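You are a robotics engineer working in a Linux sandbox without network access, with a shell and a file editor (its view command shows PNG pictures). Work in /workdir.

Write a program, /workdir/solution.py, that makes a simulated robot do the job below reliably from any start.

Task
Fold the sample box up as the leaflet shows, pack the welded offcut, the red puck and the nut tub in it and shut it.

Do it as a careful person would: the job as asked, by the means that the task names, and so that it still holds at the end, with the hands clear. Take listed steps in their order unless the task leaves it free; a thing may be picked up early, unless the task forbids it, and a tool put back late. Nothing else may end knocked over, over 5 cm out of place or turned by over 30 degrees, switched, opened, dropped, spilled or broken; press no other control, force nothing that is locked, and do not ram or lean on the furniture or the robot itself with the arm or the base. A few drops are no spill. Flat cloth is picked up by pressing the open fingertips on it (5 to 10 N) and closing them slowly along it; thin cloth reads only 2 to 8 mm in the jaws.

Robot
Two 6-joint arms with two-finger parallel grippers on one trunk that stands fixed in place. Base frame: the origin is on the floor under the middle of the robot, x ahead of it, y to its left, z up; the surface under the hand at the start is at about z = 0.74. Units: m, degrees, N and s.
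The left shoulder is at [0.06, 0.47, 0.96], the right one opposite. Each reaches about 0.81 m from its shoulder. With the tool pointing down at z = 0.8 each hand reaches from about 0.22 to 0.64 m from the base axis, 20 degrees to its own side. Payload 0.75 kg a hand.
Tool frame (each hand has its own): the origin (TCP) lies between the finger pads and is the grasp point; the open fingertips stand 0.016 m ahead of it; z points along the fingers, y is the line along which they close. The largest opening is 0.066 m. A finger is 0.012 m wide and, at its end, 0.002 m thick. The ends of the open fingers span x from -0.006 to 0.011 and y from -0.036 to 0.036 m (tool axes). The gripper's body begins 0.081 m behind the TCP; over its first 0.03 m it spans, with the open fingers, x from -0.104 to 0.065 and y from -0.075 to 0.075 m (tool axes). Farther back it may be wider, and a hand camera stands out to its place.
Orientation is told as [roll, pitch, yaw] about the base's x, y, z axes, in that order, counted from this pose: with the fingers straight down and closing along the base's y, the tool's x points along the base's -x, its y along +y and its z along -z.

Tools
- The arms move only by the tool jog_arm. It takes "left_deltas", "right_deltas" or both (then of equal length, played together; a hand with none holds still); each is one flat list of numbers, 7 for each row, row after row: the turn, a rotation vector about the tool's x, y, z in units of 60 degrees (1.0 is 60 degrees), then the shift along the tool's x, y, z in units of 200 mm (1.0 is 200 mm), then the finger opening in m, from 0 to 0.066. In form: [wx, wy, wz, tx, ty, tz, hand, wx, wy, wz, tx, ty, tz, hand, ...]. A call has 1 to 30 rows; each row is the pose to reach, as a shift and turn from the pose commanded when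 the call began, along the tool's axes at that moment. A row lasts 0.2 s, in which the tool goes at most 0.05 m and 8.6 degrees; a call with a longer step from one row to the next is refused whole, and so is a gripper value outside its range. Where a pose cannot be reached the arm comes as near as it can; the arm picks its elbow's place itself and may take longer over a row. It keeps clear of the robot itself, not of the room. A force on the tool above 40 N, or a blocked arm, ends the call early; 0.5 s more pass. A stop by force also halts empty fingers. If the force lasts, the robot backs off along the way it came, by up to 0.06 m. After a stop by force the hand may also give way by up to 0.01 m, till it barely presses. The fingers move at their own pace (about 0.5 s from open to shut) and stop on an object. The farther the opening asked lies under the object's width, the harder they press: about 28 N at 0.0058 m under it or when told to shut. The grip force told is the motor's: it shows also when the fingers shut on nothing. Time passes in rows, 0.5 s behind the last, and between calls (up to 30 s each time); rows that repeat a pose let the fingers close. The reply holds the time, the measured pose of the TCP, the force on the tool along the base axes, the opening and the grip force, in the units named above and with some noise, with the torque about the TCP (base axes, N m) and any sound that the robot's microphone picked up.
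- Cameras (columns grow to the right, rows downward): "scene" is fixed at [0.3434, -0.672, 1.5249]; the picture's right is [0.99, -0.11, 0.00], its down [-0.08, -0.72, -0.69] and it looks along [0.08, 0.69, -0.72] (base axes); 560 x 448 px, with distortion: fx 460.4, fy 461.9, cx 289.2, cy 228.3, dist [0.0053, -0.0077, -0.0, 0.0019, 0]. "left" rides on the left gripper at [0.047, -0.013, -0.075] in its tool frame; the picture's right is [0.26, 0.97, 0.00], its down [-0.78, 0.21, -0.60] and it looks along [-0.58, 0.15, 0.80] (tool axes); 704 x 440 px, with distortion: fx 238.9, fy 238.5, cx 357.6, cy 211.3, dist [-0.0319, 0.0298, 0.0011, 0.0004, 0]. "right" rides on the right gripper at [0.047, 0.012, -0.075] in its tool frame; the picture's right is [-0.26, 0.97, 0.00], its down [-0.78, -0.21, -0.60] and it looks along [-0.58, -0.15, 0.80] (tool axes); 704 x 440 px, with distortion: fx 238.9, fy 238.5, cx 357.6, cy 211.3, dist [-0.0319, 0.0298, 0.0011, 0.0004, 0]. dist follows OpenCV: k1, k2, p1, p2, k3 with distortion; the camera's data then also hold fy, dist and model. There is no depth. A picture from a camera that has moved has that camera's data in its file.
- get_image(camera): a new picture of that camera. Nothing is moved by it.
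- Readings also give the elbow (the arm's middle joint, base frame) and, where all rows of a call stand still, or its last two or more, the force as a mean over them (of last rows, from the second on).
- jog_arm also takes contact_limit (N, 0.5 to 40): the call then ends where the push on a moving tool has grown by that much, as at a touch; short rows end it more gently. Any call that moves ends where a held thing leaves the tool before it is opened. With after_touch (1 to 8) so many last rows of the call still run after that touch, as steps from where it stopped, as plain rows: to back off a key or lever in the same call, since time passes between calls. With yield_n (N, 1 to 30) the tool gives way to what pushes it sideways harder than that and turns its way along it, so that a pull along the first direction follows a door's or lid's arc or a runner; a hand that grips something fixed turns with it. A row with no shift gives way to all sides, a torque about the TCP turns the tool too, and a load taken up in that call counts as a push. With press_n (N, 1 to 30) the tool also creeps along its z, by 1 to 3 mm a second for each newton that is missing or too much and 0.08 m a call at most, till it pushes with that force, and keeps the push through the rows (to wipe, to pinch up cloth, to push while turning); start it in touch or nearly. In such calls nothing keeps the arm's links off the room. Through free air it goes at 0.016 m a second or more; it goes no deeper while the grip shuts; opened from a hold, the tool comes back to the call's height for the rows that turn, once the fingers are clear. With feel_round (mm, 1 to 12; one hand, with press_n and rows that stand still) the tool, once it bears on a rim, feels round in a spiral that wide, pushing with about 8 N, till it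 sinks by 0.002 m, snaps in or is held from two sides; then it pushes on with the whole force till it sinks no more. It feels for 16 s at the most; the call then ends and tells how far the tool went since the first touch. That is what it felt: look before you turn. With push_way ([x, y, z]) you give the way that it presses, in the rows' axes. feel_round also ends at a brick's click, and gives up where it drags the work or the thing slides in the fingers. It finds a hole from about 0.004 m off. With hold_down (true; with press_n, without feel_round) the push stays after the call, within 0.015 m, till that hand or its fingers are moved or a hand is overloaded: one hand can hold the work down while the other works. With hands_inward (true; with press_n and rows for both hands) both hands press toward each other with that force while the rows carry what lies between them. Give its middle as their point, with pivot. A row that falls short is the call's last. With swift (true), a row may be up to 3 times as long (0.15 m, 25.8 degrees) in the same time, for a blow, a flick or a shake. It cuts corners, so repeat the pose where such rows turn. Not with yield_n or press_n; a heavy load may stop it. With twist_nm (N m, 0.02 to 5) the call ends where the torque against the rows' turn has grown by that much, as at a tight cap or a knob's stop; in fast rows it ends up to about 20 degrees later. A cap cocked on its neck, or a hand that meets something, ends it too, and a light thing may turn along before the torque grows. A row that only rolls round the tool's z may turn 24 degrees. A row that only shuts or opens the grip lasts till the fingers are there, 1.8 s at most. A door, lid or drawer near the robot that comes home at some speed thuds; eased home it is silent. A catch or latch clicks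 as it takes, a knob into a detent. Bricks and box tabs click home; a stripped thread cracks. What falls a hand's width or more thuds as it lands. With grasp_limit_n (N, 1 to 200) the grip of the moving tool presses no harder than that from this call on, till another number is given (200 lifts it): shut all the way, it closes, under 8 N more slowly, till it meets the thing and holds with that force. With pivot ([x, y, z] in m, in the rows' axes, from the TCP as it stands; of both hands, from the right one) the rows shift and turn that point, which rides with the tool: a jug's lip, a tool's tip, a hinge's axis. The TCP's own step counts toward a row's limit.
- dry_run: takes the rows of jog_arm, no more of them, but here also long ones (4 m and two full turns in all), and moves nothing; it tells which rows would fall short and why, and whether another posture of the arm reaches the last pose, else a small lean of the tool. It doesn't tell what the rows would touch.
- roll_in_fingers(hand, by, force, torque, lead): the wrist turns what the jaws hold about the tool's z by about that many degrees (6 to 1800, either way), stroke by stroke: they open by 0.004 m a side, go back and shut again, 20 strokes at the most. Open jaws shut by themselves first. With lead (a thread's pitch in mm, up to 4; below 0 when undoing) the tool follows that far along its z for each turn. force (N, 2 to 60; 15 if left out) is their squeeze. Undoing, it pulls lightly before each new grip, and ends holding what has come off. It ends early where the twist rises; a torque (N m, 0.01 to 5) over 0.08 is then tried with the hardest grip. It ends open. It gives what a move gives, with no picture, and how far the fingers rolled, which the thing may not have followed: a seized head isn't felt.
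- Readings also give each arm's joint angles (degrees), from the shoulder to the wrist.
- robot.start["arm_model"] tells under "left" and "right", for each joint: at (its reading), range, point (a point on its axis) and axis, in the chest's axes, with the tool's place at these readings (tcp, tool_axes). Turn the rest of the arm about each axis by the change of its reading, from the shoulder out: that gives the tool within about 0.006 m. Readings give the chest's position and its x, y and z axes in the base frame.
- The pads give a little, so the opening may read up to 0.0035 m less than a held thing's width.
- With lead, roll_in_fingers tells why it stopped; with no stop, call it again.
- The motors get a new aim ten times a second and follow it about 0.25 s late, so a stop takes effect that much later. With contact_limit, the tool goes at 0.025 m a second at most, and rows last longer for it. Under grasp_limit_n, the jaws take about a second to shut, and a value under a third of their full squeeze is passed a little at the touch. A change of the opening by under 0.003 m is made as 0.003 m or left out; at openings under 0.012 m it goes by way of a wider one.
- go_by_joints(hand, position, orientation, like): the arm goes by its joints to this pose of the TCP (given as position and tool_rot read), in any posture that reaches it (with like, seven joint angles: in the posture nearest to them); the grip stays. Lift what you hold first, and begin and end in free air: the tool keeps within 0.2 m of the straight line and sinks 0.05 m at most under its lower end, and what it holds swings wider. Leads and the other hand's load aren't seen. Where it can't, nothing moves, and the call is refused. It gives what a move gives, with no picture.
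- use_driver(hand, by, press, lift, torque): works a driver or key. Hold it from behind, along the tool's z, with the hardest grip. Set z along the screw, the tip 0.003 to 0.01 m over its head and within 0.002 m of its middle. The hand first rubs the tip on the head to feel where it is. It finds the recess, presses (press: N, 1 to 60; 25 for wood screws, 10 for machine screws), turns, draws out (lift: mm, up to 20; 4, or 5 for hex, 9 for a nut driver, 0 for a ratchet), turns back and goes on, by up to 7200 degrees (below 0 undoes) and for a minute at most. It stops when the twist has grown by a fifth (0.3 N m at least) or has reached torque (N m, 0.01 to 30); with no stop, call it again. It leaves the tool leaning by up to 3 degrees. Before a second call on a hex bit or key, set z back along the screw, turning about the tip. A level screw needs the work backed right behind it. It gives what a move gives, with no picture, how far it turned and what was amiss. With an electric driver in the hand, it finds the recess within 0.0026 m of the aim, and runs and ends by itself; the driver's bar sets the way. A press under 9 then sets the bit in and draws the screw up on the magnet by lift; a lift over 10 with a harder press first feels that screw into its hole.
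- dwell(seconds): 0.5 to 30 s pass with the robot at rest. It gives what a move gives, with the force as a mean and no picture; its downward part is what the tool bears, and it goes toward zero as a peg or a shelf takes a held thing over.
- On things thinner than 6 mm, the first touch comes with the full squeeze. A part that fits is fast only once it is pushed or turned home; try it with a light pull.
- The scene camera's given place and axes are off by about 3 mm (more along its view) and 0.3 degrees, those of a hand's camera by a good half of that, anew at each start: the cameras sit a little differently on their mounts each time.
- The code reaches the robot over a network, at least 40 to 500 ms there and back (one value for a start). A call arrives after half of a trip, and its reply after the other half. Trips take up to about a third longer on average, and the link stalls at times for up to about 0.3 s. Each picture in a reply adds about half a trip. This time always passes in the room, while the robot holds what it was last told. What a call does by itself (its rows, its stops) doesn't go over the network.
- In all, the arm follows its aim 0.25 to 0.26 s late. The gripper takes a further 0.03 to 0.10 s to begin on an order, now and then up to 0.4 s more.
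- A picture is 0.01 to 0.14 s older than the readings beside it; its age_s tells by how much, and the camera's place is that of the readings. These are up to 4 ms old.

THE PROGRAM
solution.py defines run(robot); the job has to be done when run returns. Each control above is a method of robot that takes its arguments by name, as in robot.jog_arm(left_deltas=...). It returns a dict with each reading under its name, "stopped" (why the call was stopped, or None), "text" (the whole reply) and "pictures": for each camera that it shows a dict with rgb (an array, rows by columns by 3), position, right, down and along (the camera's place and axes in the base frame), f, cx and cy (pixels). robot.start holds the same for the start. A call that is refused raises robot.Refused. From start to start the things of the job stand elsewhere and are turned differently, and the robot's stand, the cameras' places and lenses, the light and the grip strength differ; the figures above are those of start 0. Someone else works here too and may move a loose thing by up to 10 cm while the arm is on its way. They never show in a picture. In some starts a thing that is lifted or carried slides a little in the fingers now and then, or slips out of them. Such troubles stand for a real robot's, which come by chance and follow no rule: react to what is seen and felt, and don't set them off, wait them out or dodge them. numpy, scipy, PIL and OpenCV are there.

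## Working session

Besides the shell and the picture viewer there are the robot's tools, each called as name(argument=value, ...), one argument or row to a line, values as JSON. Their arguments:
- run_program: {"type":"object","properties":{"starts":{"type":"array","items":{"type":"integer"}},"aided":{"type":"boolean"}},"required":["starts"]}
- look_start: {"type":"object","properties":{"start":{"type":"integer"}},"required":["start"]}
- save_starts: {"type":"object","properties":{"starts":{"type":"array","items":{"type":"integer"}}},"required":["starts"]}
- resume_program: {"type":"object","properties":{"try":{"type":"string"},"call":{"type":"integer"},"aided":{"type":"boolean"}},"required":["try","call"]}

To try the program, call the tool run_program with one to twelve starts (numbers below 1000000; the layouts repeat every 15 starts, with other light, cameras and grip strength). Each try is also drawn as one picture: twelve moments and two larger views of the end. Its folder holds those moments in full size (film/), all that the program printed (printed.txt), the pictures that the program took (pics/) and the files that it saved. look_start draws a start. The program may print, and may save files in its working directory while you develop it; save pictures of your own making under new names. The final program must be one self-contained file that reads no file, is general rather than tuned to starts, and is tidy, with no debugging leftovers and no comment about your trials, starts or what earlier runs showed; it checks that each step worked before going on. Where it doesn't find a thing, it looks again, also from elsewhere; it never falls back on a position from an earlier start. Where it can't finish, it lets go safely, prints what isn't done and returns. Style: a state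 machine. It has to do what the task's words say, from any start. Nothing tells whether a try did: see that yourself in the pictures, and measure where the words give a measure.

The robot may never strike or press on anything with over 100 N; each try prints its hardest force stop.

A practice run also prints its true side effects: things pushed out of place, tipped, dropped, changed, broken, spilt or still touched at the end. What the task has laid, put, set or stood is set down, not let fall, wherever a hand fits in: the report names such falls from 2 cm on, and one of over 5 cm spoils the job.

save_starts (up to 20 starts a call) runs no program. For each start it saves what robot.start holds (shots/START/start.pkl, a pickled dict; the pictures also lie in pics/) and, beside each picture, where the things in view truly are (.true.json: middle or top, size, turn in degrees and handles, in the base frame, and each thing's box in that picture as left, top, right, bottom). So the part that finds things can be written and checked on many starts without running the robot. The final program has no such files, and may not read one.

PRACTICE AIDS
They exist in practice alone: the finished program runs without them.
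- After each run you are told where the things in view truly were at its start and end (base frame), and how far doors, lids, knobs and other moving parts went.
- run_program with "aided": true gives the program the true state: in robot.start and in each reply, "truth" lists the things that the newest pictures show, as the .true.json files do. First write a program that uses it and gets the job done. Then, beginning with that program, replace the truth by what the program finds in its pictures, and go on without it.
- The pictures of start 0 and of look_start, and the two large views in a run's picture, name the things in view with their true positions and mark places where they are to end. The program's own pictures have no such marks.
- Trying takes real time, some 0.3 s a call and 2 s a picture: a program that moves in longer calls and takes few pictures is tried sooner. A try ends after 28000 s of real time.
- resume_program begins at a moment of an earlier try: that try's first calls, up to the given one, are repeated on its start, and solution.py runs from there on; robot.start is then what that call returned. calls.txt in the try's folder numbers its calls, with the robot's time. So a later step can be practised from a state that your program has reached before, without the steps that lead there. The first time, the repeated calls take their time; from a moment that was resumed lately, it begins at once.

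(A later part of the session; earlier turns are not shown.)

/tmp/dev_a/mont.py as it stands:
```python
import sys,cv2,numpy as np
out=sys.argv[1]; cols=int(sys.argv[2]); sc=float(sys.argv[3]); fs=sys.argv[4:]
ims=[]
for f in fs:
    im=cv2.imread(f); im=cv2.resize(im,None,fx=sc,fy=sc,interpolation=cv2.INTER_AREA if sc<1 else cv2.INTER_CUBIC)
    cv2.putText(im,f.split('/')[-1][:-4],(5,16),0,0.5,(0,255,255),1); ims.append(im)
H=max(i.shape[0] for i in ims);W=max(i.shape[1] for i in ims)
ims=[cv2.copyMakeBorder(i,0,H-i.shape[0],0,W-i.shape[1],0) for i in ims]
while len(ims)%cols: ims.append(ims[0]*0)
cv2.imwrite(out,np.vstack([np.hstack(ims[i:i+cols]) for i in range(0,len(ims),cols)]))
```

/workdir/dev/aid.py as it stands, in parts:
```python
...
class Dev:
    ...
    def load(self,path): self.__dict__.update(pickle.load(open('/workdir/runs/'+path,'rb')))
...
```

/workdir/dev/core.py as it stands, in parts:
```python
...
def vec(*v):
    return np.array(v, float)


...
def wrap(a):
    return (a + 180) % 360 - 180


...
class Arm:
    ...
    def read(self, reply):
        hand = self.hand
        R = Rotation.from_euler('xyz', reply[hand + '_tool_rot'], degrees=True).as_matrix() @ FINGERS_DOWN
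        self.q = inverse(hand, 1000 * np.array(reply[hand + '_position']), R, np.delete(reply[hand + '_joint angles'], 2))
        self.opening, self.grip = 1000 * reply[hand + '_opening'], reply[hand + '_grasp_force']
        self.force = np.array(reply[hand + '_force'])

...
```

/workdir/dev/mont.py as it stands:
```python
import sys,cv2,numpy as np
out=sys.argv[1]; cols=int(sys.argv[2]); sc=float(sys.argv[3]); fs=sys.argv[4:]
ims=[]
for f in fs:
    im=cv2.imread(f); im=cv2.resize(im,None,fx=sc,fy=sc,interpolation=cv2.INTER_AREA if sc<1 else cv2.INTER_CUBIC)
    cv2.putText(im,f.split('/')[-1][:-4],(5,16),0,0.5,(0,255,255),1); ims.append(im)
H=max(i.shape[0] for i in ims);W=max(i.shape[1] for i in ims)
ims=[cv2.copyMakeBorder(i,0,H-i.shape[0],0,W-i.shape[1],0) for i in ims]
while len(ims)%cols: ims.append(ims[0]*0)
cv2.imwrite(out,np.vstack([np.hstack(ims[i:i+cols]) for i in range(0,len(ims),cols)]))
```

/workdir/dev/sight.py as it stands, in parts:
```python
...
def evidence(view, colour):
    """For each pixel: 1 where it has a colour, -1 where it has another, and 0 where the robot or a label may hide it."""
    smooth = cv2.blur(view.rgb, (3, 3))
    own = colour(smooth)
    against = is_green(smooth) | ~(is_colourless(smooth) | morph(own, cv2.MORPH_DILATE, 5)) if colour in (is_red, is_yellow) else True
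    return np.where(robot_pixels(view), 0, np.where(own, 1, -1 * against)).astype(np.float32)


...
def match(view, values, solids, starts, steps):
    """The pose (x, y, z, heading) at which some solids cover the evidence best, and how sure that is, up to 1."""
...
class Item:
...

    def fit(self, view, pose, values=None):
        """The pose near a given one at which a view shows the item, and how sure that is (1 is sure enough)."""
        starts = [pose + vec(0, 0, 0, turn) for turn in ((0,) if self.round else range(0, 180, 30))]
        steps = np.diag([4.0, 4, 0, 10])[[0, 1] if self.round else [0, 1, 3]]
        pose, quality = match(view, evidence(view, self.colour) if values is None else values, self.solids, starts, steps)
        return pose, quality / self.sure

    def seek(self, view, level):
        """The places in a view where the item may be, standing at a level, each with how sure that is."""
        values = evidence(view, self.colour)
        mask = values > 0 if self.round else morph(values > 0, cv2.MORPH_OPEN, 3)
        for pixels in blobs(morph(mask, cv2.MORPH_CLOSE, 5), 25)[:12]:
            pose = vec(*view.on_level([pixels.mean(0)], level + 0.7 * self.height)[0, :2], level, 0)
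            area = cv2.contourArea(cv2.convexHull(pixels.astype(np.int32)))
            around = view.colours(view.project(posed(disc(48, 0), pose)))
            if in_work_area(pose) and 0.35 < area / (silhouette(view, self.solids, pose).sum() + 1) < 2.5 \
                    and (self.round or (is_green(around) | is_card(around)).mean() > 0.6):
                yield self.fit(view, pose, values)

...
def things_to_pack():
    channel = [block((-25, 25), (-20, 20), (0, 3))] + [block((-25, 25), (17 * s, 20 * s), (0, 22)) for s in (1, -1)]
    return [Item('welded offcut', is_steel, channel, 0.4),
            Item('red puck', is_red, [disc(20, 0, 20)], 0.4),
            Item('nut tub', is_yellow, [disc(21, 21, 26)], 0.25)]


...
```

```bash
cd /workdir; cat dev/lid.py
```

```text
from steps import *

# ---------------------------------------------------------------- the lid

LID_TORQUE = 140.0   # N mm that keep the lid's crease bending
LID_GRIP = 68.0      # how far from its crease the lid is pushed down


def flap_edge(back, lid, flap):
    """The y and z of the flap's outer edge, in the box's axes."""
    axes, shift = place_panels({'back': back, 'lid': lid, 'flap': flap})['flap']
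    return (axes @ vec(0, 232.7, 0) + shift)[1:]


class Closer(Folder):
    """One hand pushes the lid over from behind; the other holds the box by the double wall, and then guides the flap in."""

    def lid_stations(self):
        back, lid = self.angle('back'), self.angle('lid')
        return [(back, lid, 30)] + [(back + (90 - back) * k, lid + max(15 - lid, 0) * k, 0) for k in np.linspace(0, 1, 6)]

    def raising_path(self, R, x, stations):
        """Closed fingers push the lid's end with their side while it leans out, and then its face with their tip."""
        behind = self.belief.axes[:, 1]
        side = unit(behind - R[:, 2] * (behind @ R[:, 2]))
        aims = []
        for back, lid, gap in stations:
            axes, shift = place_panels({'back': back, 'lid': lid}, self.belief.origin, self.belief.axes)['lid']
            if axes[:, 2] @ R[:, 2] < 0.4:
                aims.append(Aim.tip(axes @ vec(x, 204, 0) + shift + R[:, 2] * 16 + side * 10 + behind * gap, R, 0))
            else:
                aims.append(touch(axes @ vec(x, 190, -gap) + shift, R, 0, normal=-axes[:, 2]))
        return aims

    def on_lid(self, R, x, lid, grip=LID_GRIP, more=0.0):
        """Closed fingers bend the lid to an angle, pushing a little more downward than square to it."""
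        axes, shift = place_panels({'back': 90, 'lid': lid}, self.belief.origin, self.belief.axes)['lid']
        tilt = max(90 - lid - 18, 0)
        way = self.belief.axes @ vec(0, -sin(tilt), -cos(tilt))
        push = way * LID_TORQUE / grip / (way @ axes[:, 2]) - Z * more
        return touch(axes @ vec(x, 96 + grip, 0) + shift, R, 0, push=push, normal=-axes[:, 2])

    def guide(self, R, x, y, z, force=0.0):
        """Closed fingers with their inner side at y and their end at z, pushing toward the back."""
        point, behind = self.belief.to_world(vec(x, y, z)), self.belief.axes[:, 1]
        aim = touch(point, R, 0, normal=-behind, push=behind * force)
        return aim.but(Z * (touch(point, R, 0).p - aim.p)[2])

    def anchor(self, R, x):
        return touch(self.belief.to_world(vec(x, -55, 40)), R, 0, push=self.belief.axes @ vec(0, 1.5, -17))

    def plan_lid(self):
        behind, stations, obstacles = self.belief.axes[:, 1], self.lid_stations(), self.box_points()
        for hand, x in itertools.product(HANDS, (0, -25, 25)):
            guides = ranked((self.room(other(hand), [self.anchor(G, x), self.guide(G, x, -90, 56), self.guide(G, x, -45, 43)]), 0.3 * abs(lean), G)
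                            for lean in range(-20, 21, 10) for flip in (1, -1) for G in [tool_axes(-behind, lean, 24, flip)])
            for lean, roll, flip in itertools.product(range(-30, 31, 10), (32, 38), (1, -1)) if guides else ():
                R = tool_axes(behind, lean, roll, flip)
                path, closing = self.raising_path(R, x, stations[::2]), [self.on_lid(R, x, lid) for lid in (45, 64, 82)]
                push = min(self.room(hand, path[:1], obstacles), self.room(hand, path + closing)), 0.2 * abs(lean) + 0.1 * abs(x)
                for room, cost, G in guides[:3] if push[0] > 0 else ():
                    gap = min(gap_between_arms({hand: aim, other(hand): self.guide(G, x, -45, 43)}) for aim in closing[1:])
                    yield paired(push, (min(room, 2 * gap), cost), (hand, x, R, G))

    def push_back_up(self, hand, x, R, G):
        """Hold the box, and push the lid until the back wall stands upright. Returns the way that the pushing hand took."""
        self.park(hand)
        self.press(other(hand), self.anchor(G, x))
        self.travel({hand: within_reach(hand, self.raising_path(R, x, self.lid_stations())[0].but(Z * 35))})
        self.look(hand)
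        path = self.raising_path(R, x, self.lid_stations())
        self.reach({hand: path[0]}, within=3)
        self.move({hand: path[1:]}, step=10, stay=1)
        self.report('back up', HANDS)  # dev
        return path

    def raise_back(self, plan):
        hand = plan[0]
        path = self.push_back_up(*plan)
        self.move({hand: [*path[:2:-1], within_reach(hand, path[3].but(Z * 45 + self.belief.axes[:, 1] * 20))]}, step=15, free=True)
        self.let_up(other(hand), 50)
        self.belief.loosen(3, 2)
        self.belief.doubt(5, ['lid'])
        self.absorb([self.view(other(hand)), self.view(hand)], 'back', range(20, 60, 8))
        self.report('back rests', None, True)  # dev

    def shut_lid(self, hand, x, R, G):
        if self.angle('lid') < 70:
            self.lower_lid(hand, x, R, G)
            self.sweep_flap(hand, x, R, G)
        else:
            for mover, aim in ((hand, self.on_lid(R, x, 70)), (other(hand), self.guide(G, x, -66, 44))):
                self.reach({mover: self.approach(mover, aim, 40).but(push=NO_PUSH)}, step=12)
            self.watch_flap(other(hand))
        self.tuck_flap(hand, x, R, G)
        self.press_home(hand, x, R)

    def lower_lid(self, hand, x, R, G):
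        belief, guide = self.belief, other(hand)
        rest = max(self.angle('lid'), 15)
        self.push_back_up(hand, x, R, G)
        self.move({hand: [self.on_lid(R, x, rest, 85)] + [self.on_lid(R, x, lid) for lid in np.linspace(rest + 5, 46, 4)]}, step=8)
        self.report('lid over', HANDS)  # dev
        self.let_up(guide)
        off = [self.aim(guide).but(belief.axes @ way) for way in (vec(0, -15, 4), vec(0, -35, 10))]
        self.move({guide: off + [self.guide(G, x, -92, 56)]}, step=15, free=True)
        self.move({hand: [self.on_lid(R, x, lid) for lid in (55, 65)]}, step=6, stay=1)
        # A lid that has been down before bends more easily, and leaves the back wall leaning out.
        back = 90 if rest < 30 else 82
        belief.expect('back', back, 1.5)
        belief.doubt(5, ['flap'])
        belief.loosen(3, 1.5)
        self.absorb([self.view(guide)], 'lid', vec(140, 148, 156) - back)
        self.report('lid low', HANDS, True)  # dev

    def sweep_flap(self, hand, x, R, G):
        """The guide goes along with the flap's edge, which would jam if it had to slide, until that hangs over the inside."""
        guide, seen = other(hand), vec(*map(self.angle, COVER))
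        y, z = flap_edge(*seen)
        self.reach({guide: self.guide(G, x, y - 9, z - 9)}, step=8)
        for share in (0.15, 0.4, 0.7, 1):
            y, z = flap_edge(*seen + (vec(90, 68, 108) - seen) * share)
            self.move({guide: [self.guide(G, x, y, max(z - 12, 42), 1 + 1.6 * share)], hand: [self.on_lid(R, x, 65 + 3 * share ** 2)]}, step=4, stay=1)
            self.report(f'flap {round(y), round(max(z - 12, 42))}', HANDS)  # dev
            self.show('back', 'lid', 'flap')  # dev
            if self.held_up(guide) > 7:
                raise Trouble('the guide rides on the flap')
        for name, angle, spread in zip(COVER, (83, 75, 96), (3, 3, 5)):
            self.belief.expect(name, angle, spread)
        self.watch_flap(guide)

    def watch_flap(self, guide):
        """Look whether the box has slid away from the guide. Returns how far short of the inside that is."""
        self.belief.loosen(4, 1)
        self.belief.doubt(3, COVER)
        self.look(guide)
        self.keep('tuck')  # dev
        self.report('watched', HANDS, True)  # dev
        self.show('back', 'lid', 'flap')  # dev
        return -51 - self.belief.to_box(self.actual(guide).fingertip())[1]

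    def tuck_flap(self, hand, x, R, G):
        """The push on the lid holds the box, while the guide keeps the flap within the double wall."""
        guide = other(hand)
        for force in (2.6, 5, 7, 9):
            self.move({guide: [self.guide(G, x, -46, 42, force)], hand: [self.on_lid(R, x, 76, more=5)]}, step=4, stay=1)
            if self.watch_flap(guide) < 0:
                break
        self.move({guide: [self.guide(G, x, -48, 42, 2)], hand: [self.on_lid(R, x, 83, more=5)]}, step=4, stay=1)
        self.show('back', 'lid', 'flap')  # dev
        if self.held_up(hand) > 5:
            raise Trouble('the flap has not gone in')
        self.move({guide: [self.guide(G, x, -62, 47), self.guide(G, x, -92, 60)]}, free=True)
        self.report('flap in', HANDS)  # dev

    def held_up(self, hand):
        return self.actual(hand).p[2] - self.aim(hand).p[2]

    def press_home(self, hand, x, R):
        self.move({hand: [self.on_lid(R, x, 91, more=4), self.on_lid(R, x, 91, more=12)]}, step=4, stay=2)
        self.report('home', hand)  # dev
        self.let_up(hand, 70)


# ---------------------------------------------------------------- picking things up and setting them down

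GRASP = 12.0      # the squeeze with which a thing is held
GRASP_HEIGHT = 8.0
CARRYING_HEIGHTS = (14, 36, 50, 55, 70, 100, 135, 170)


def heading(angle):
    return vec(cos(angle), sin(angle), 0)


def grasp(pose, lean, opening):
    """The aim that holds an item at a pose, with the fingers closing across its length."""
    return Aim.tip(pose[:3] + Z * GRASP_HEIGHT, tool_axes(heading(pose[3] + 90), lean), opening)


def route_poses(start, goal, vias, height):
    """Poses of a carried thing, from over one pose by way of some points to over another."""
    corners = np.array([start[:2], *vias, goal[:2]])
    gone = np.r_[0, np.cumsum(np.linalg.norm(np.diff(corners, axis=0), axis=1) + 1e-6)]
    turn = wrap(goal[3] - start[3])
    marks = np.union1d(gone, np.linspace(0, gone[-1], int(max(gone[-1] / 22, abs(turn) / 10)) + 2))
    return [vec(np.interp(mark, gone, corners[:, 0]), np.interp(mark, gone, corners[:, 1]), TABLE + height, start[3] + turn * mark / gone[-1])
            for mark in marks]


class Packer(Closer):
    """Carries the things to pack, upright and low."""

    def plan_transfer(self, item, goal, turns):
        """The ways to take an item to a pose, at which the fingers close across it at one of some turns to that pose."""
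        start, obstacles = self.whereabouts(item), self.box_points()
        if item.seat is not None:
            obstacles = obstacles[gaps(obstacles, item.spheres(start)) > -10]
        gape = OPEN if item.seat is None else item.width + 14
        takes = np.arange(0, 360, 30) + goal[3] if item.round else start[3] + vec(0, 180)
        for hand, lean in itertools.product(HANDS, (0, -10, 10, -20, 20, -30, 30)):
            def room_at(pose, opening):
                aim = grasp(pose, lean, opening)
                return self.room(hand, [aim, aim.but(Z * 55)], obstacles), inverse(hand, aim.p, aim.R)[5], pose
            picks = [pick for pick in (room_at(vec(*start[:3], angle), gape) for angle in takes) if pick[0] > 0]
            puts = [put for put in (room_at(goal + vec(0, 0, 0, turn), item.width + 10) for turn in turns) if put[0] > 0] if picks else []
            for pick, put in itertools.product(picks, puts):
                if abs(pick[1] - put[1]) < 170:
                    cost = 0.3 * abs(lean) + 0.04 * abs(pick[1] - put[1]) + 0.2 * abs(wrap(2 * (put[2][3] - goal[3])))
                    yield min(pick[0], put[0]), cost, (gape, hand, lean, pick[2], put[2])

    def find_route(self, item, hand, lean, start, goal, berth):
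        """The lowest way on which the item and the hand pass everything, and the lid by a berth, or None. It rises as late as it safely can."""
        card = self.card_points()
        card[card[:, 2] > TABLE + 48, 3] += berth
        packed = [thing.spheres(self.in_box(thing.seat)) for thing in self.items if thing.seat is not None and thing is not item]
        obstacles = np.concatenate([card, *packed, self.surroundings])
        detours = [[]] + [[self.belief.to_world(vec(x * side, y, 0))[:2] for x, y in points] for wide in (135, 165) for side in (1, -1)
                          for points in ([(wide - 10, 70)], [(wide, 190), (wide - 10, 40)], [(wide, 270), (wide, 40)])]

        def is_clear(poses, gap):
            return gap_between(np.concatenate([item.spheres(pose) for pose in poses]), obstacles) > gap \
                and self.room(hand, (grasp(pose, lean, item.width) for pose in poses), obstacles) > 0
        for height in CARRYING_HEIGHTS:
            ends = [vec(*pose[:2], TABLE + height, pose[3]) for pose in (start, goal)]
            for vias in detours if is_clear(ends, 7) else ():
                poses = route_poses(start, goal, vias, height)
                if all(self.table.margin(pose) > 5 for pose in poses[1:-1]) and is_clear(poses, 7):
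                    low = route_poses(start, goal, vias, CARRYING_HEIGHTS[0])[:-1]
                    rise = next((k for k, lift in enumerate(zip(low, poses)) if not is_clear(np.linspace(*lift, 4), 20)), len(low))
                    return low[:rise] + poses[max(rise - 1, 0):]
        return None

    def with_routes(self, item, options):
        """The best few of some ways to take an item somewhere for which there is a route, with that route added to their plans."""
        options = ranked(options)[:24]
        for berth in (14, 8, 3):
            routed = ((room, cost + 0.3 * max(route[-1][2] - TABLE - 50, 0), (*plan, route)) for room, cost, plan in options
                      for route in [self.find_route(item, *plan[1:], berth)] if route)
            best = ranked(itertools.islice(routed, 4))
            if best:
                return best
        return []

    def sight(self, item, hand, pose):
        """Where a hand's camera shows an item that should be near a pose. In the shade of the box it shows less clearly."""
        view = self.view(hand)
        found, sure = item.fit(view, pose)
        self.saw_item(view, item, found, sure)  # dev
        if sure < (0.7 if self.is_inside(found) else 1.2):
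            raise Trouble(f'the {item.name} is not where it was')
        self.note(item, found)
        return vec(*found[:3], pose[3] + (0 if item.round else wrap(2 * (found[3] - pose[3])) / 2))

    def pick_up(self, item, hand, lean, gape, pose):
        self.park(other(hand))
        self.travel({hand: within_reach(hand, grasp(pose, lean, gape).but(Z * 70))})
        pose = self.sight(item, hand, pose)
        self.reach({hand: grasp(pose, lean, gape).but(Z * 28)}, within=2.5)
        pose = self.sight(item, hand, pose)
        self.reach({hand: grasp(pose, lean, gape)}, within=2, step=12)
        self.move({hand: [grasp(pose, lean, item.width - 8)]}, stay=6, grasp_limit_n=GRASP)
        self.report('grasped', hand)  # dev
        if abs(self.arms[hand].opening - item.width + 1) > 5:
            raise Trouble(f'the fingers did not close on the {item.name}')
        return pose

    def slippage(self, item, hand, lean, pose):
        """How far an item that should be held at a pose has shifted in the fingers."""
        if self.arms[hand].opening < item.width - 6:
            raise Trouble(f'the {item.name} has slipped out')
        view = self.view(hand)
        held = pose + np.r_[self.actual(hand).p - grasp(pose, lean, 0).p, 0]
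        steps = 3 * np.array([np.r_[heading(pose[3]), 0], np.r_[Z, 0]])
        found, quality = match(view, evidence(view, item.colour), item.solids, [held], steps)
        self.saw_item(view, item, found, quality / item.sure, held)  # dev
        return (found - held)[:3].clip(-10, 10) * (quality > item.sure)

    def transfer(self, item, plan):
        """Take an item to where a plan has it go; the place moves along with the box, if a look corrects that."""
        gape, hand, lean, start, goal, route = plan
        start = self.pick_up(item, hand, lean, gape, start)
        route[0] = vec(*start[:2], route[0][2], start[3])
        print('   route heights', [round(pose[2] - TABLE) for pose in route])  # dev
        shut, before = item.width - 8, self.belief.copy()
        try:
            item.pose = item.seat = None
            self.move({hand: [grasp(pose, lean, shut) for pose in route]}, step=22, turn=5, stay=1, free=True)
            if self.is_inside(goal):
                self.look(hand)
                goal = vec(*self.belief.to_world(before.to_box(goal[:3])), goal[3] + self.belief.x[5] - before.x[5])
            aim = grasp(goal, lean, shut).but(-self.slippage(item, hand, lean, route[-1]))
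            self.reach({hand: aim.but(Z * min(route[-1][2] - goal[2], 30))}, within=2, step=12)
            self.reach({hand: aim.but(Z * 5)}, step=8)
            self.move({hand: [aim.but(push=-Z * 3)]}, step=3, stay=1)
        finally:
            self.set_down(item, hand)
        self.report('set down', hand)  # dev
        self.belief.loosen(1, 1)
        self.sight(item, hand, goal)

    def set_down(self, item, hand):
        """Lower a held item until it stands, let go, and draw the fingers up."""
        height = self.actual(hand).fingertip()[2] - GRASP_HEIGHT - TABLE
        if height > 12 and self.arms[hand].opening > item.width - 6:
            with contextlib.suppress(Trouble):
                self.move({hand: [self.aim(hand).but(-Z * height)]}, step=8, contact_limit=8)
        self.move({hand: [self.aim(hand).but(opening=item.width + 9, push=NO_PUSH)]}, stay=2, grasp_limit_n=200)
        self.let_up(hand, 55)
```

```bash
cd /workdir; ls runs/094_start122 | tr '\n' ' ' | cut -c1-1500; echo; ls runs/094_start122/pics | grep png | sort -n | tr '\n' ' '; echo; sed -n 584,594p runs/094_start122/calls.txt | cut -c1-160; grep -n "def saw_item" -A16 dev/aid.py; grep -n "def is_steel" -A8 dev/core.py; cat dev/t114.py
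```

```text
calls.txt film film.png item_010.pkl item_012.pkl item_017.pkl item_023.pkl item_586.pkl item_589.pkl item_604.pkl item_606.pkl item_611.pkl item_619.pkl item_621.pkl item_623.pkl item_628.pkl item_635.pkl item_638.pkl item_640.pkl item_645.pkl item_655.pkl look_002.jpg look_003.jpg look_005.jpg look_006.jpg look_008.jpg look_008.pkl look_010i.jpg look_012i.jpg look_017i.jpg look_023i.jpg look_026.jpg look_028.jpg look_034.jpg look_036.jpg look_043.jpg look_045.jpg look_052.jpg look_054.jpg look_056.jpg look_064.jpg look_066.jpg look_071.jpg look_079.jpg look_080.jpg look_083.jpg look_088.jpg look_096.jpg look_097.jpg look_100.jpg look_103.jpg look_108.jpg look_110.jpg look_118.jpg look_120.jpg look_120.pkl look_129.jpg look_131.jpg look_131.pkl look_134.jpg look_142.jpg look_145.jpg look_149.jpg look_149.pkl look_157.jpg look_158.jpg look_161.jpg look_161.pkl look_166.jpg look_174.jpg look_175.jpg look_175.pkl look_179.jpg look_179.pkl look_183.jpg look_183.pkl look_188.jpg look_190.jpg look_190.pkl look_197.jpg look_199.jpg look_199.pkl look_201.jpg look_201.pkl look_207.jpg look_207.pkl look_210.jpg look_210.pkl look_217.jpg look_226.jpg look_227.jpg look_230.jpg look_236.jpg look_238.jpg look_241.jpg look_248.jpg look_257.jpg look_258.jpg look_261.jpg look_269.jpg look_272.jpg look_279.jpg look_289.jpg look_290.jpg look_293.jpg look_301.jpg look_304.jpg look_309.jpg look_319.jpg look_320.jpg look_323.jpg look_329.jpg look_331.jpg look_336.jpg look_343.jpg look_344.jpg loo

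000_left.png 000_right.png 000_scene.png 002_left.png 003_right.png 006_left.png 007_right.png 009_scene.png 012_right.png 014_right.png 020_right.png 027_right.png 031_left.png 033_left.png 042_left.png 044_left.png 054_left.png 056_left.png 065_left.png 068_left.png 070_left.png 080_left.png 082_left.png 089_right.png 099_right.png 100_left.png 104_left.png 109_right.png 119_right.png 120_left.png 124_right.png 127_right.png 133_right.png 135_right.png 144_right.png 147_right.png 157_right.png 159_right.png 163_left.png 172_left.png 175_left.png 180_right.png 189_right.png 190_left.png 193_left.png 199_right.png 208_right.png 209_left.png 213_left.png 217_left.png 223_left.png 225_left.png 233_left.png 235_left.png 237_left.png 244_left.png 247_right.png 255_left.png 264_left.png 265_right.png 269_left.png 275_left.png 277_left.png 281_right.png 288_left.png 297_left.png 298_right.png 302_left.png 310_left.png 313_right.png 321_left.png 331_left.png 332_right.png 336_left.png 344_left.png 347_right.png 353_left.png 363_left.png 364_right.png 367_right.png 374_right.png 376_right.png 381_left.png 388_right.png 389_left.png 403_right.png 404_left.png 424_left.png 425_right.png 429_right.png 435_right.png 439_left.png 445_right.png 455_right.png 456_left.png 460_left.png 466_left.png 468_left.png 475_right.png 485_right.png 486_left.png 490_right.png 492_right.png 497_right.png 499_right.png 506_right.png 508_right.png 512_left.png 518_left.png 521_right.png 525_right.png 530_right.png 532_right.png 542_right.png 544_right.png 547_left.png 552_right.png 561_right.png 562_left.png 565_right.png 569_right.png 574_right.png 576_right.png 584_right.png 586_right.png 590_left.png 596_left.png 599_right.png 605_left.png 615_left.png 616_right.png 620_left.png 626_left.png 628_left.png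 632_right.png 637_left.png 638_right.png 641_right.png 645_right.png 652_left.png 653_right.png 655_left.png 656_right.png 658_scene.png 660_right.png 662_right.png 666_right.png 667_right.png 675_right.png 677_right.png 679_right.png 683_right.png 684_right.png 691_right.png 695_left.png 697_left.png 701_left.png 702_left.png 712_left.png 714_left.png 718_right.png 725_left.png 733_left.png 735_left.png 744_left.png 745_right.png 747_left.png 748_right.png 750_scene.png 
584 1160.5 s jog_arm
585 1165.7 s jog_arm
586 1165.9 s get_image
587 1169.8 s jog_arm
588 1170.7 s jog_arm
589 1170.9 s get_image
590 1172.5 s jog_arm
591 1174.6 s jog_arm
592 1176.0 s jog_arm
593 1177.7 s jog_arm
594 1180.5 s jog_arm
38:    def saw_item(self,view,item,pose,sure,held=None):
39-        im=view.rgb.clip(0,255).astype(np.uint8)[...,::-1].copy(); m=silhouette(view,item.solids,pose)
40-        cv2.drawContours(im,cv2.findContours(m,cv2.RETR_LIST,cv2.CHAIN_APPROX_NONE)[0],-1,(255,0,255)); cv2.imwrite(f'look_{view.n:03d}i.jpg',im)
41-        self.dump([view],f'item_{self.n:03d}.pkl',item=item.name,pose=pose,held=held)
42-        t=self.T.get(item.name); e=I(pose[:3]+Z*item.height/2-1000*np.array(t['centre'])) if t else ''
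43-        print('   item',self.n,item.name[-4:],f'{sure:.1f}',e,'' if held is None else 'slip'+I((pose-held)[:3]))
44-    def true_angles(self): return {k:self.T[v]['now'] for k,v in TRUE.items() if v in self.T}
45-    def tell(self,what,room,cost,plan):
46-        B=self.belief
47-        def txt(p):
48-            if isinstance(p,Aim): return I(B.to_box(p.fingertip()))+I(p.R[:,2]@B.axes*10)
49-            if isinstance(p,Straddle): return f'{p.hand[0]} {I(p.spot[:2])} {p.lean} {p.flip}'
50-            if isinstance(p,np.ndarray): return I(p[:,2]@B.axes*10) if p.ndim==2 else I(p) if len(p)<5 else ''
51-            if isinstance(p,(tuple,list)): return ' '.join(map(txt,p))
52-            return str(p).replace('left','l').replace('right','r')
53-        print(f'  > {what} room {room:.0f}:',txt(plan))
54-    def report(self,tag='',hand=None,est=False):
324:def is_steel(c):
325-    return (c[..., 2] > 0.72 * c[..., 0]) & ~is_green(c) & ~is_red(c)
326-
327-
328-def is_colourless(c):
329-    return ~(is_green(c) | is_card(c) | is_red(c) | is_yellow(c))
330-
331-
332-def is_gripper(c):
from job import *
import sight,pickle,glob,sys,os
def steel(k):
    def f(c):
        r,g,b=np.moveaxis(c,-1,0); return (b>k*r)&~is_green(c)&~is_red(c)
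    return f
def ev(view,k,brown):
    s=cv2.blur(view.rgb,(3,3)); own=steel(k)(s); rb=robot_pixels(view)
    if brown: rb&=~((s[...,0]>1.45*s[...,2])&(s[...,0]>brown))
    return np.where(rb,0,np.where(own,1,-1)).astype(np.float32)
it=things_to_pack()[0]; rows=[]
for f in sorted(sum((glob.glob(f'../runs/{p}_*/item_*.pkl') for p in sys.argv[1:]),[])):
    D=pickle.load(open(f,'rb'))
    if D['item']!=it.name or D['held'] is not None: continue
    v=D['views'][0]; v.rgb=v.rgb.astype(np.float32); t=D['truth'][it.name]; p=vec(*(1000*np.array(t['centre'])-[0,0,11]),t['yaw'])
    inbox=p[2]>741.5; r=[inbox]
    for val in (evidence(v,it.colour),ev(v,0.72,0),ev(v,0.72,30),ev(v,0.66,30),ev(v,0.78,30)):
        q,s=it.fit(v,p+[3,-2,0,8],val); r+=[np.linalg.norm((q-p)[:2]),abs(wrap(2*(q[3]-p[3]))/2),s]
    rows.append(r)
    if max(r[7],r[8]/2)>4.5 or r[9]<1.3: print(f[8:],np.round(r[1:],1))
rows=np.array(rows,float)
for b in (0,1):
    R=rows[rows[:,0]==b]; print('inbox',b,len(R))
    for k in range(5): e,a,s=R[:,1+3*k:4+3*k].T; print('  ',k,'err',np.percentile(e,[50,90,100]).round(1),'ang',np.percentile(a,[50,90,100]).round(1),'sure',np.percentile(s,[0,10,50]).round(1))
```

```bash
cd /workdir/dev; python3 mont.py ../v/a.png 2 1.0 ../runs/094_start122/look_586i.jpg ../runs/094_start122/look_589i.jpg ../runs/094_start122/look_619i.jpg ../runs/094_start136/look_585.jpg
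```

```text
(no output)
```

View /workdir/v/a.png

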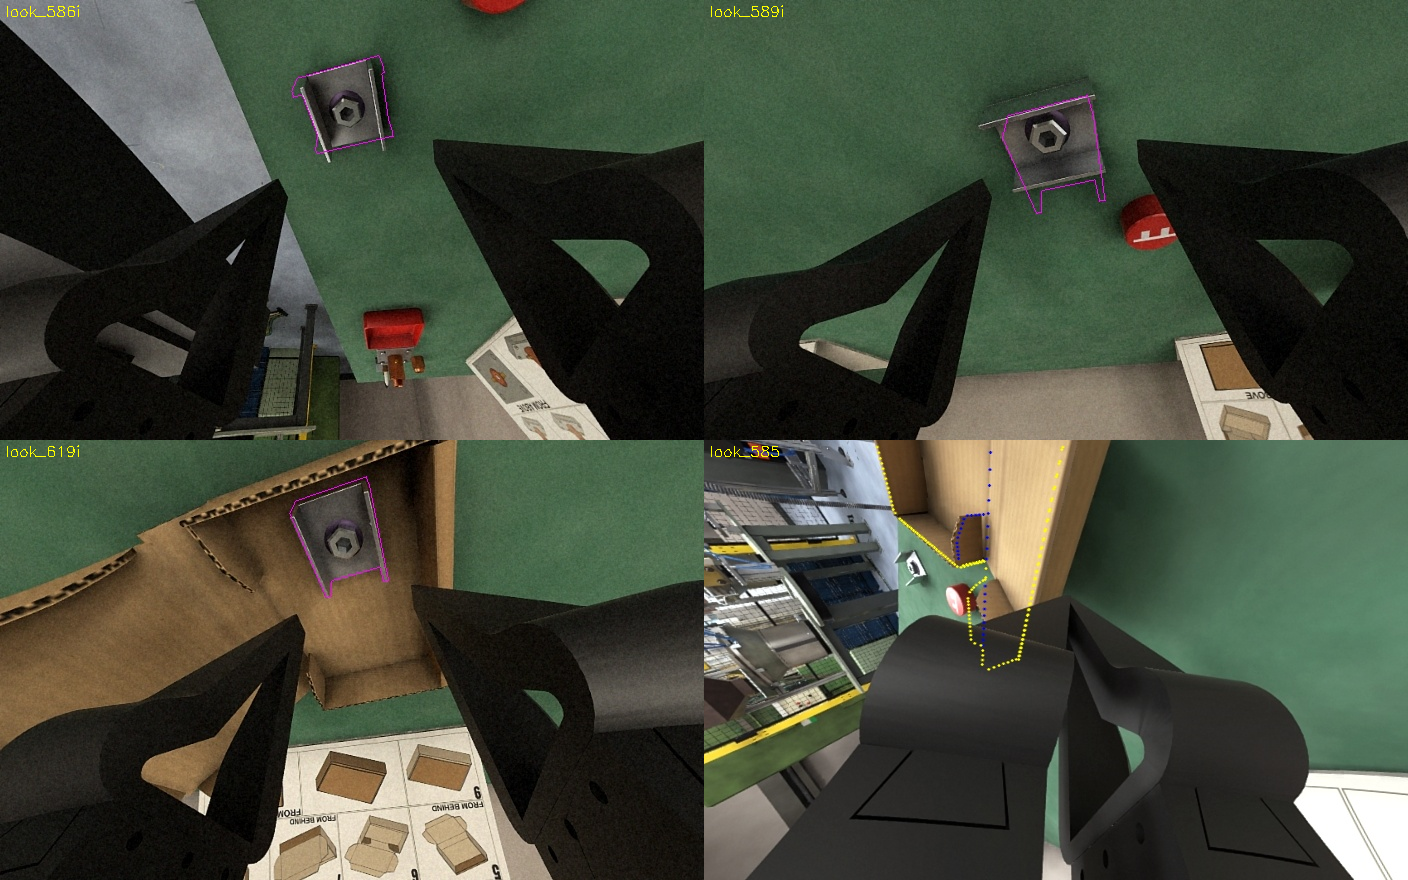

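```bash
cd /workdir/dev; cat > t116.py <<'X'
from job import *
import pickle,glob,sys
it=things_to_pack()[0]; rows=[]
steps=np.diag([4.0,4,0,10])[[0,1,3]]
for f in sorted(sum((glob.glob(f'../runs/{p}_*/item_*.pkl') for p in sys.argv[1:]),[])):
    D=pickle.load(open(f,'rb'))
    if D['item']!=it.name or D['held'] is not None: continue
    v=D['views'][0]; v.rgb=v.rgb.astype(np.float32); t=D['truth'][it.name]; p=vec(*(1000*np.array(t['centre'])-[0,0,11]),t['yaw'])
    val=evidence(v,it.colour); r=[p[2]>741.5]
    for turns in ((-15,15),(75,105)):
        q,s=match(v,val,it.solids,[p+[3,-2,0,a] for a in turns],steps); r+=[np.linalg.norm((q-p)[:2]),abs(wrap(2*(q[3]-p[3]))/2),s/it.sure]
    rows.append(r)
    if r[5]>45 and r[3]-r[6]<0.2 or r[2]>12: print(f[8:],np.round(r,2))
R=np.array(rows,float); print(len(R)); ok=R[:,5]>45
print('margin',np.percentile((R[:,3]-R[:,6])[ok],[0,5,25,50,75,100]).round(2))
X
python3 t116.py 094 093 086 085
```

```text
086_start113/item_603.pkl [ 0.    1.12  1.25  2.02  5.7  90.    1.87]
093_start122/item_610.pkl [ 1.    1.41  1.25  0.89  6.4  87.5   0.72]
093_start122/item_662.pkl [ 1.    2.06  0.    0.85  6.95 87.5   0.65]
093_start122/item_676.pkl [ 1.    2.24  1.25  0.91  2.24 72.5   0.73]
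093_start128/item_608.pkl [ 1.    4.27  2.5   1.05 10.92 90.    1.08]
094_start122/item_586.pkl [ 0.    1.8   1.25  1.94  3.35 90.    1.8 ]
094_start122/item_589.pkl [ 0.    6.    0.    1.51  9.71 85.    1.7 ]
232
margin [-0.19  0.26  0.49  0.56  0.64  0.9 ]
```

```bash
cd /workdir/dev; for f in core sight steps lid job; do cp $f.py ${f}_v6.py; done
python3 - <<'X'
s=open('sight.py').read()
old=s[s.index("    def fit(self, view, pose, values=None):"):s.index("    def seek(self, view, level):")]
new='''    def fit(self, view, pose, values, turns):
        """The pose near a given one at which a view shows the item, and how sure that is (1 is sure enough)."""
        starts = [pose + vec(0, 0, 0, turn) for turn in ((0,) if self.round else turns)]
        steps = np.diag([4.0, 4, 0, 10])[[0, 1] if self.round else [0, 1, 3]]
        pose, quality = match(view, values, self.solids, starts, steps)
        return pose, quality / self.sure

    def refit(self, view, pose):
        """A fit that keeps to the item's known heading, unless it fits clearly better crosswise."""
        values = evidence(view, self.colour)
        along, across = (self.fit(view, pose, values, turns) for turns in ((-30, 0, 30), (60, 90, 120)))
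        return across if across[1] > along[1] + 0.2 else along

'''
s=s.replace(old,new).replace("yield self.fit(view, pose, values)","yield self.fit(view, pose, values, range(0, 180, 30))")
open('sight.py','w').write(s)
s=open('lid.py').read()
s=s.replace("found, sure = item.fit(view, pose)","found, sure = item.refit(view, pose)")
open('lid.py','w').write(s)
X
grep -n "\.fit(" core.py sight.py steps.py lid.py job.py aid.py mock.py
cat > t117.py <<'X'
from job import *
import pickle,glob,sys
its={i.name:i for i in things_to_pack()}; rows={n:[] for n in its}
for f in sorted(sum((glob.glob(f'../runs/{p}_*/item_*.pkl') for p in sys.argv[1:]),[])):
    D=pickle.load(open(f,'rb'))
    if D['held'] is not None or D['item'] not in D['truth']: continue
    it=its[D['item']]
    v=D['views'][0]; v.rgb=v.rgb.astype(np.float32); t=D['truth'][it.name]; p=vec(*(1000*np.array(t['centre'])-[0,0,it.height/2]),t['yaw'])
    r=[]
    for a in (8,82):
        q,s=it.refit(v,p+[3,-2,0,a]); r+=[np.linalg.norm((q-p)[:2]),0 if it.round else abs(wrap(2*(q[3]-p[3]))/2),s]
    rows[it.name].append(r)
    if r[1]>12 or r[4]>12: print(f[8:],np.round(r,1))
for n,R in rows.items():
    R=np.array(R); print(n,len(R),'err',np.percentile(R[:,0],[50,90,100]).round(1),'ang',np.percentile(R[:,1],[50,90,100]).round(1),'sure',np.percentile(R[:,2],[0,5,50]).round(1))
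X
python3 t117.py 094 093 086
```

```text
sight.py:116:        along, across = (self.fit(view, pose, values, turns) for turns in ((-30, 0, 30), (60, 90, 120)))
sight.py:129:                yield self.fit(view, pose, values, range(0, 180, 30))
086_start113/item_603.pkl [ 1.1  0.8  2.   5.7 89.2  1.9]
093_start122/item_610.pkl [ 1.8  0.5  0.9  6.8 89.2  0.7]
093_start122/item_662.pkl [ 1.6  0.8  0.9  6.7 89.5  0.7]
093_start122/item_676.pkl [ 4.5  0.8  0.9  2.7 73.   0.7]
093_start128/item_608.pkl [ 4.5  3.   1.  10.3 88.   1.1]
094_start122/item_586.pkl [ 1.8  2.   1.9  3.8 88.   1.8]
094_start122/item_589.pkl [ 5.5  2.   1.5 10.4 87.   1.7]
welded offcut 178 err [2.2 4.5 8.5] ang [0.8 0.8 3. ] sure [0.9 1.2 2.3]
red puck 142 err [ 2.7  6.4 10.6] ang [0. 0. 0.] sure [0.5 2.  2.1]
nut tub 110 err [2.5 4.1 8.3] ang [0. 0. 0.] sure [2.  2.3 2.4]
```

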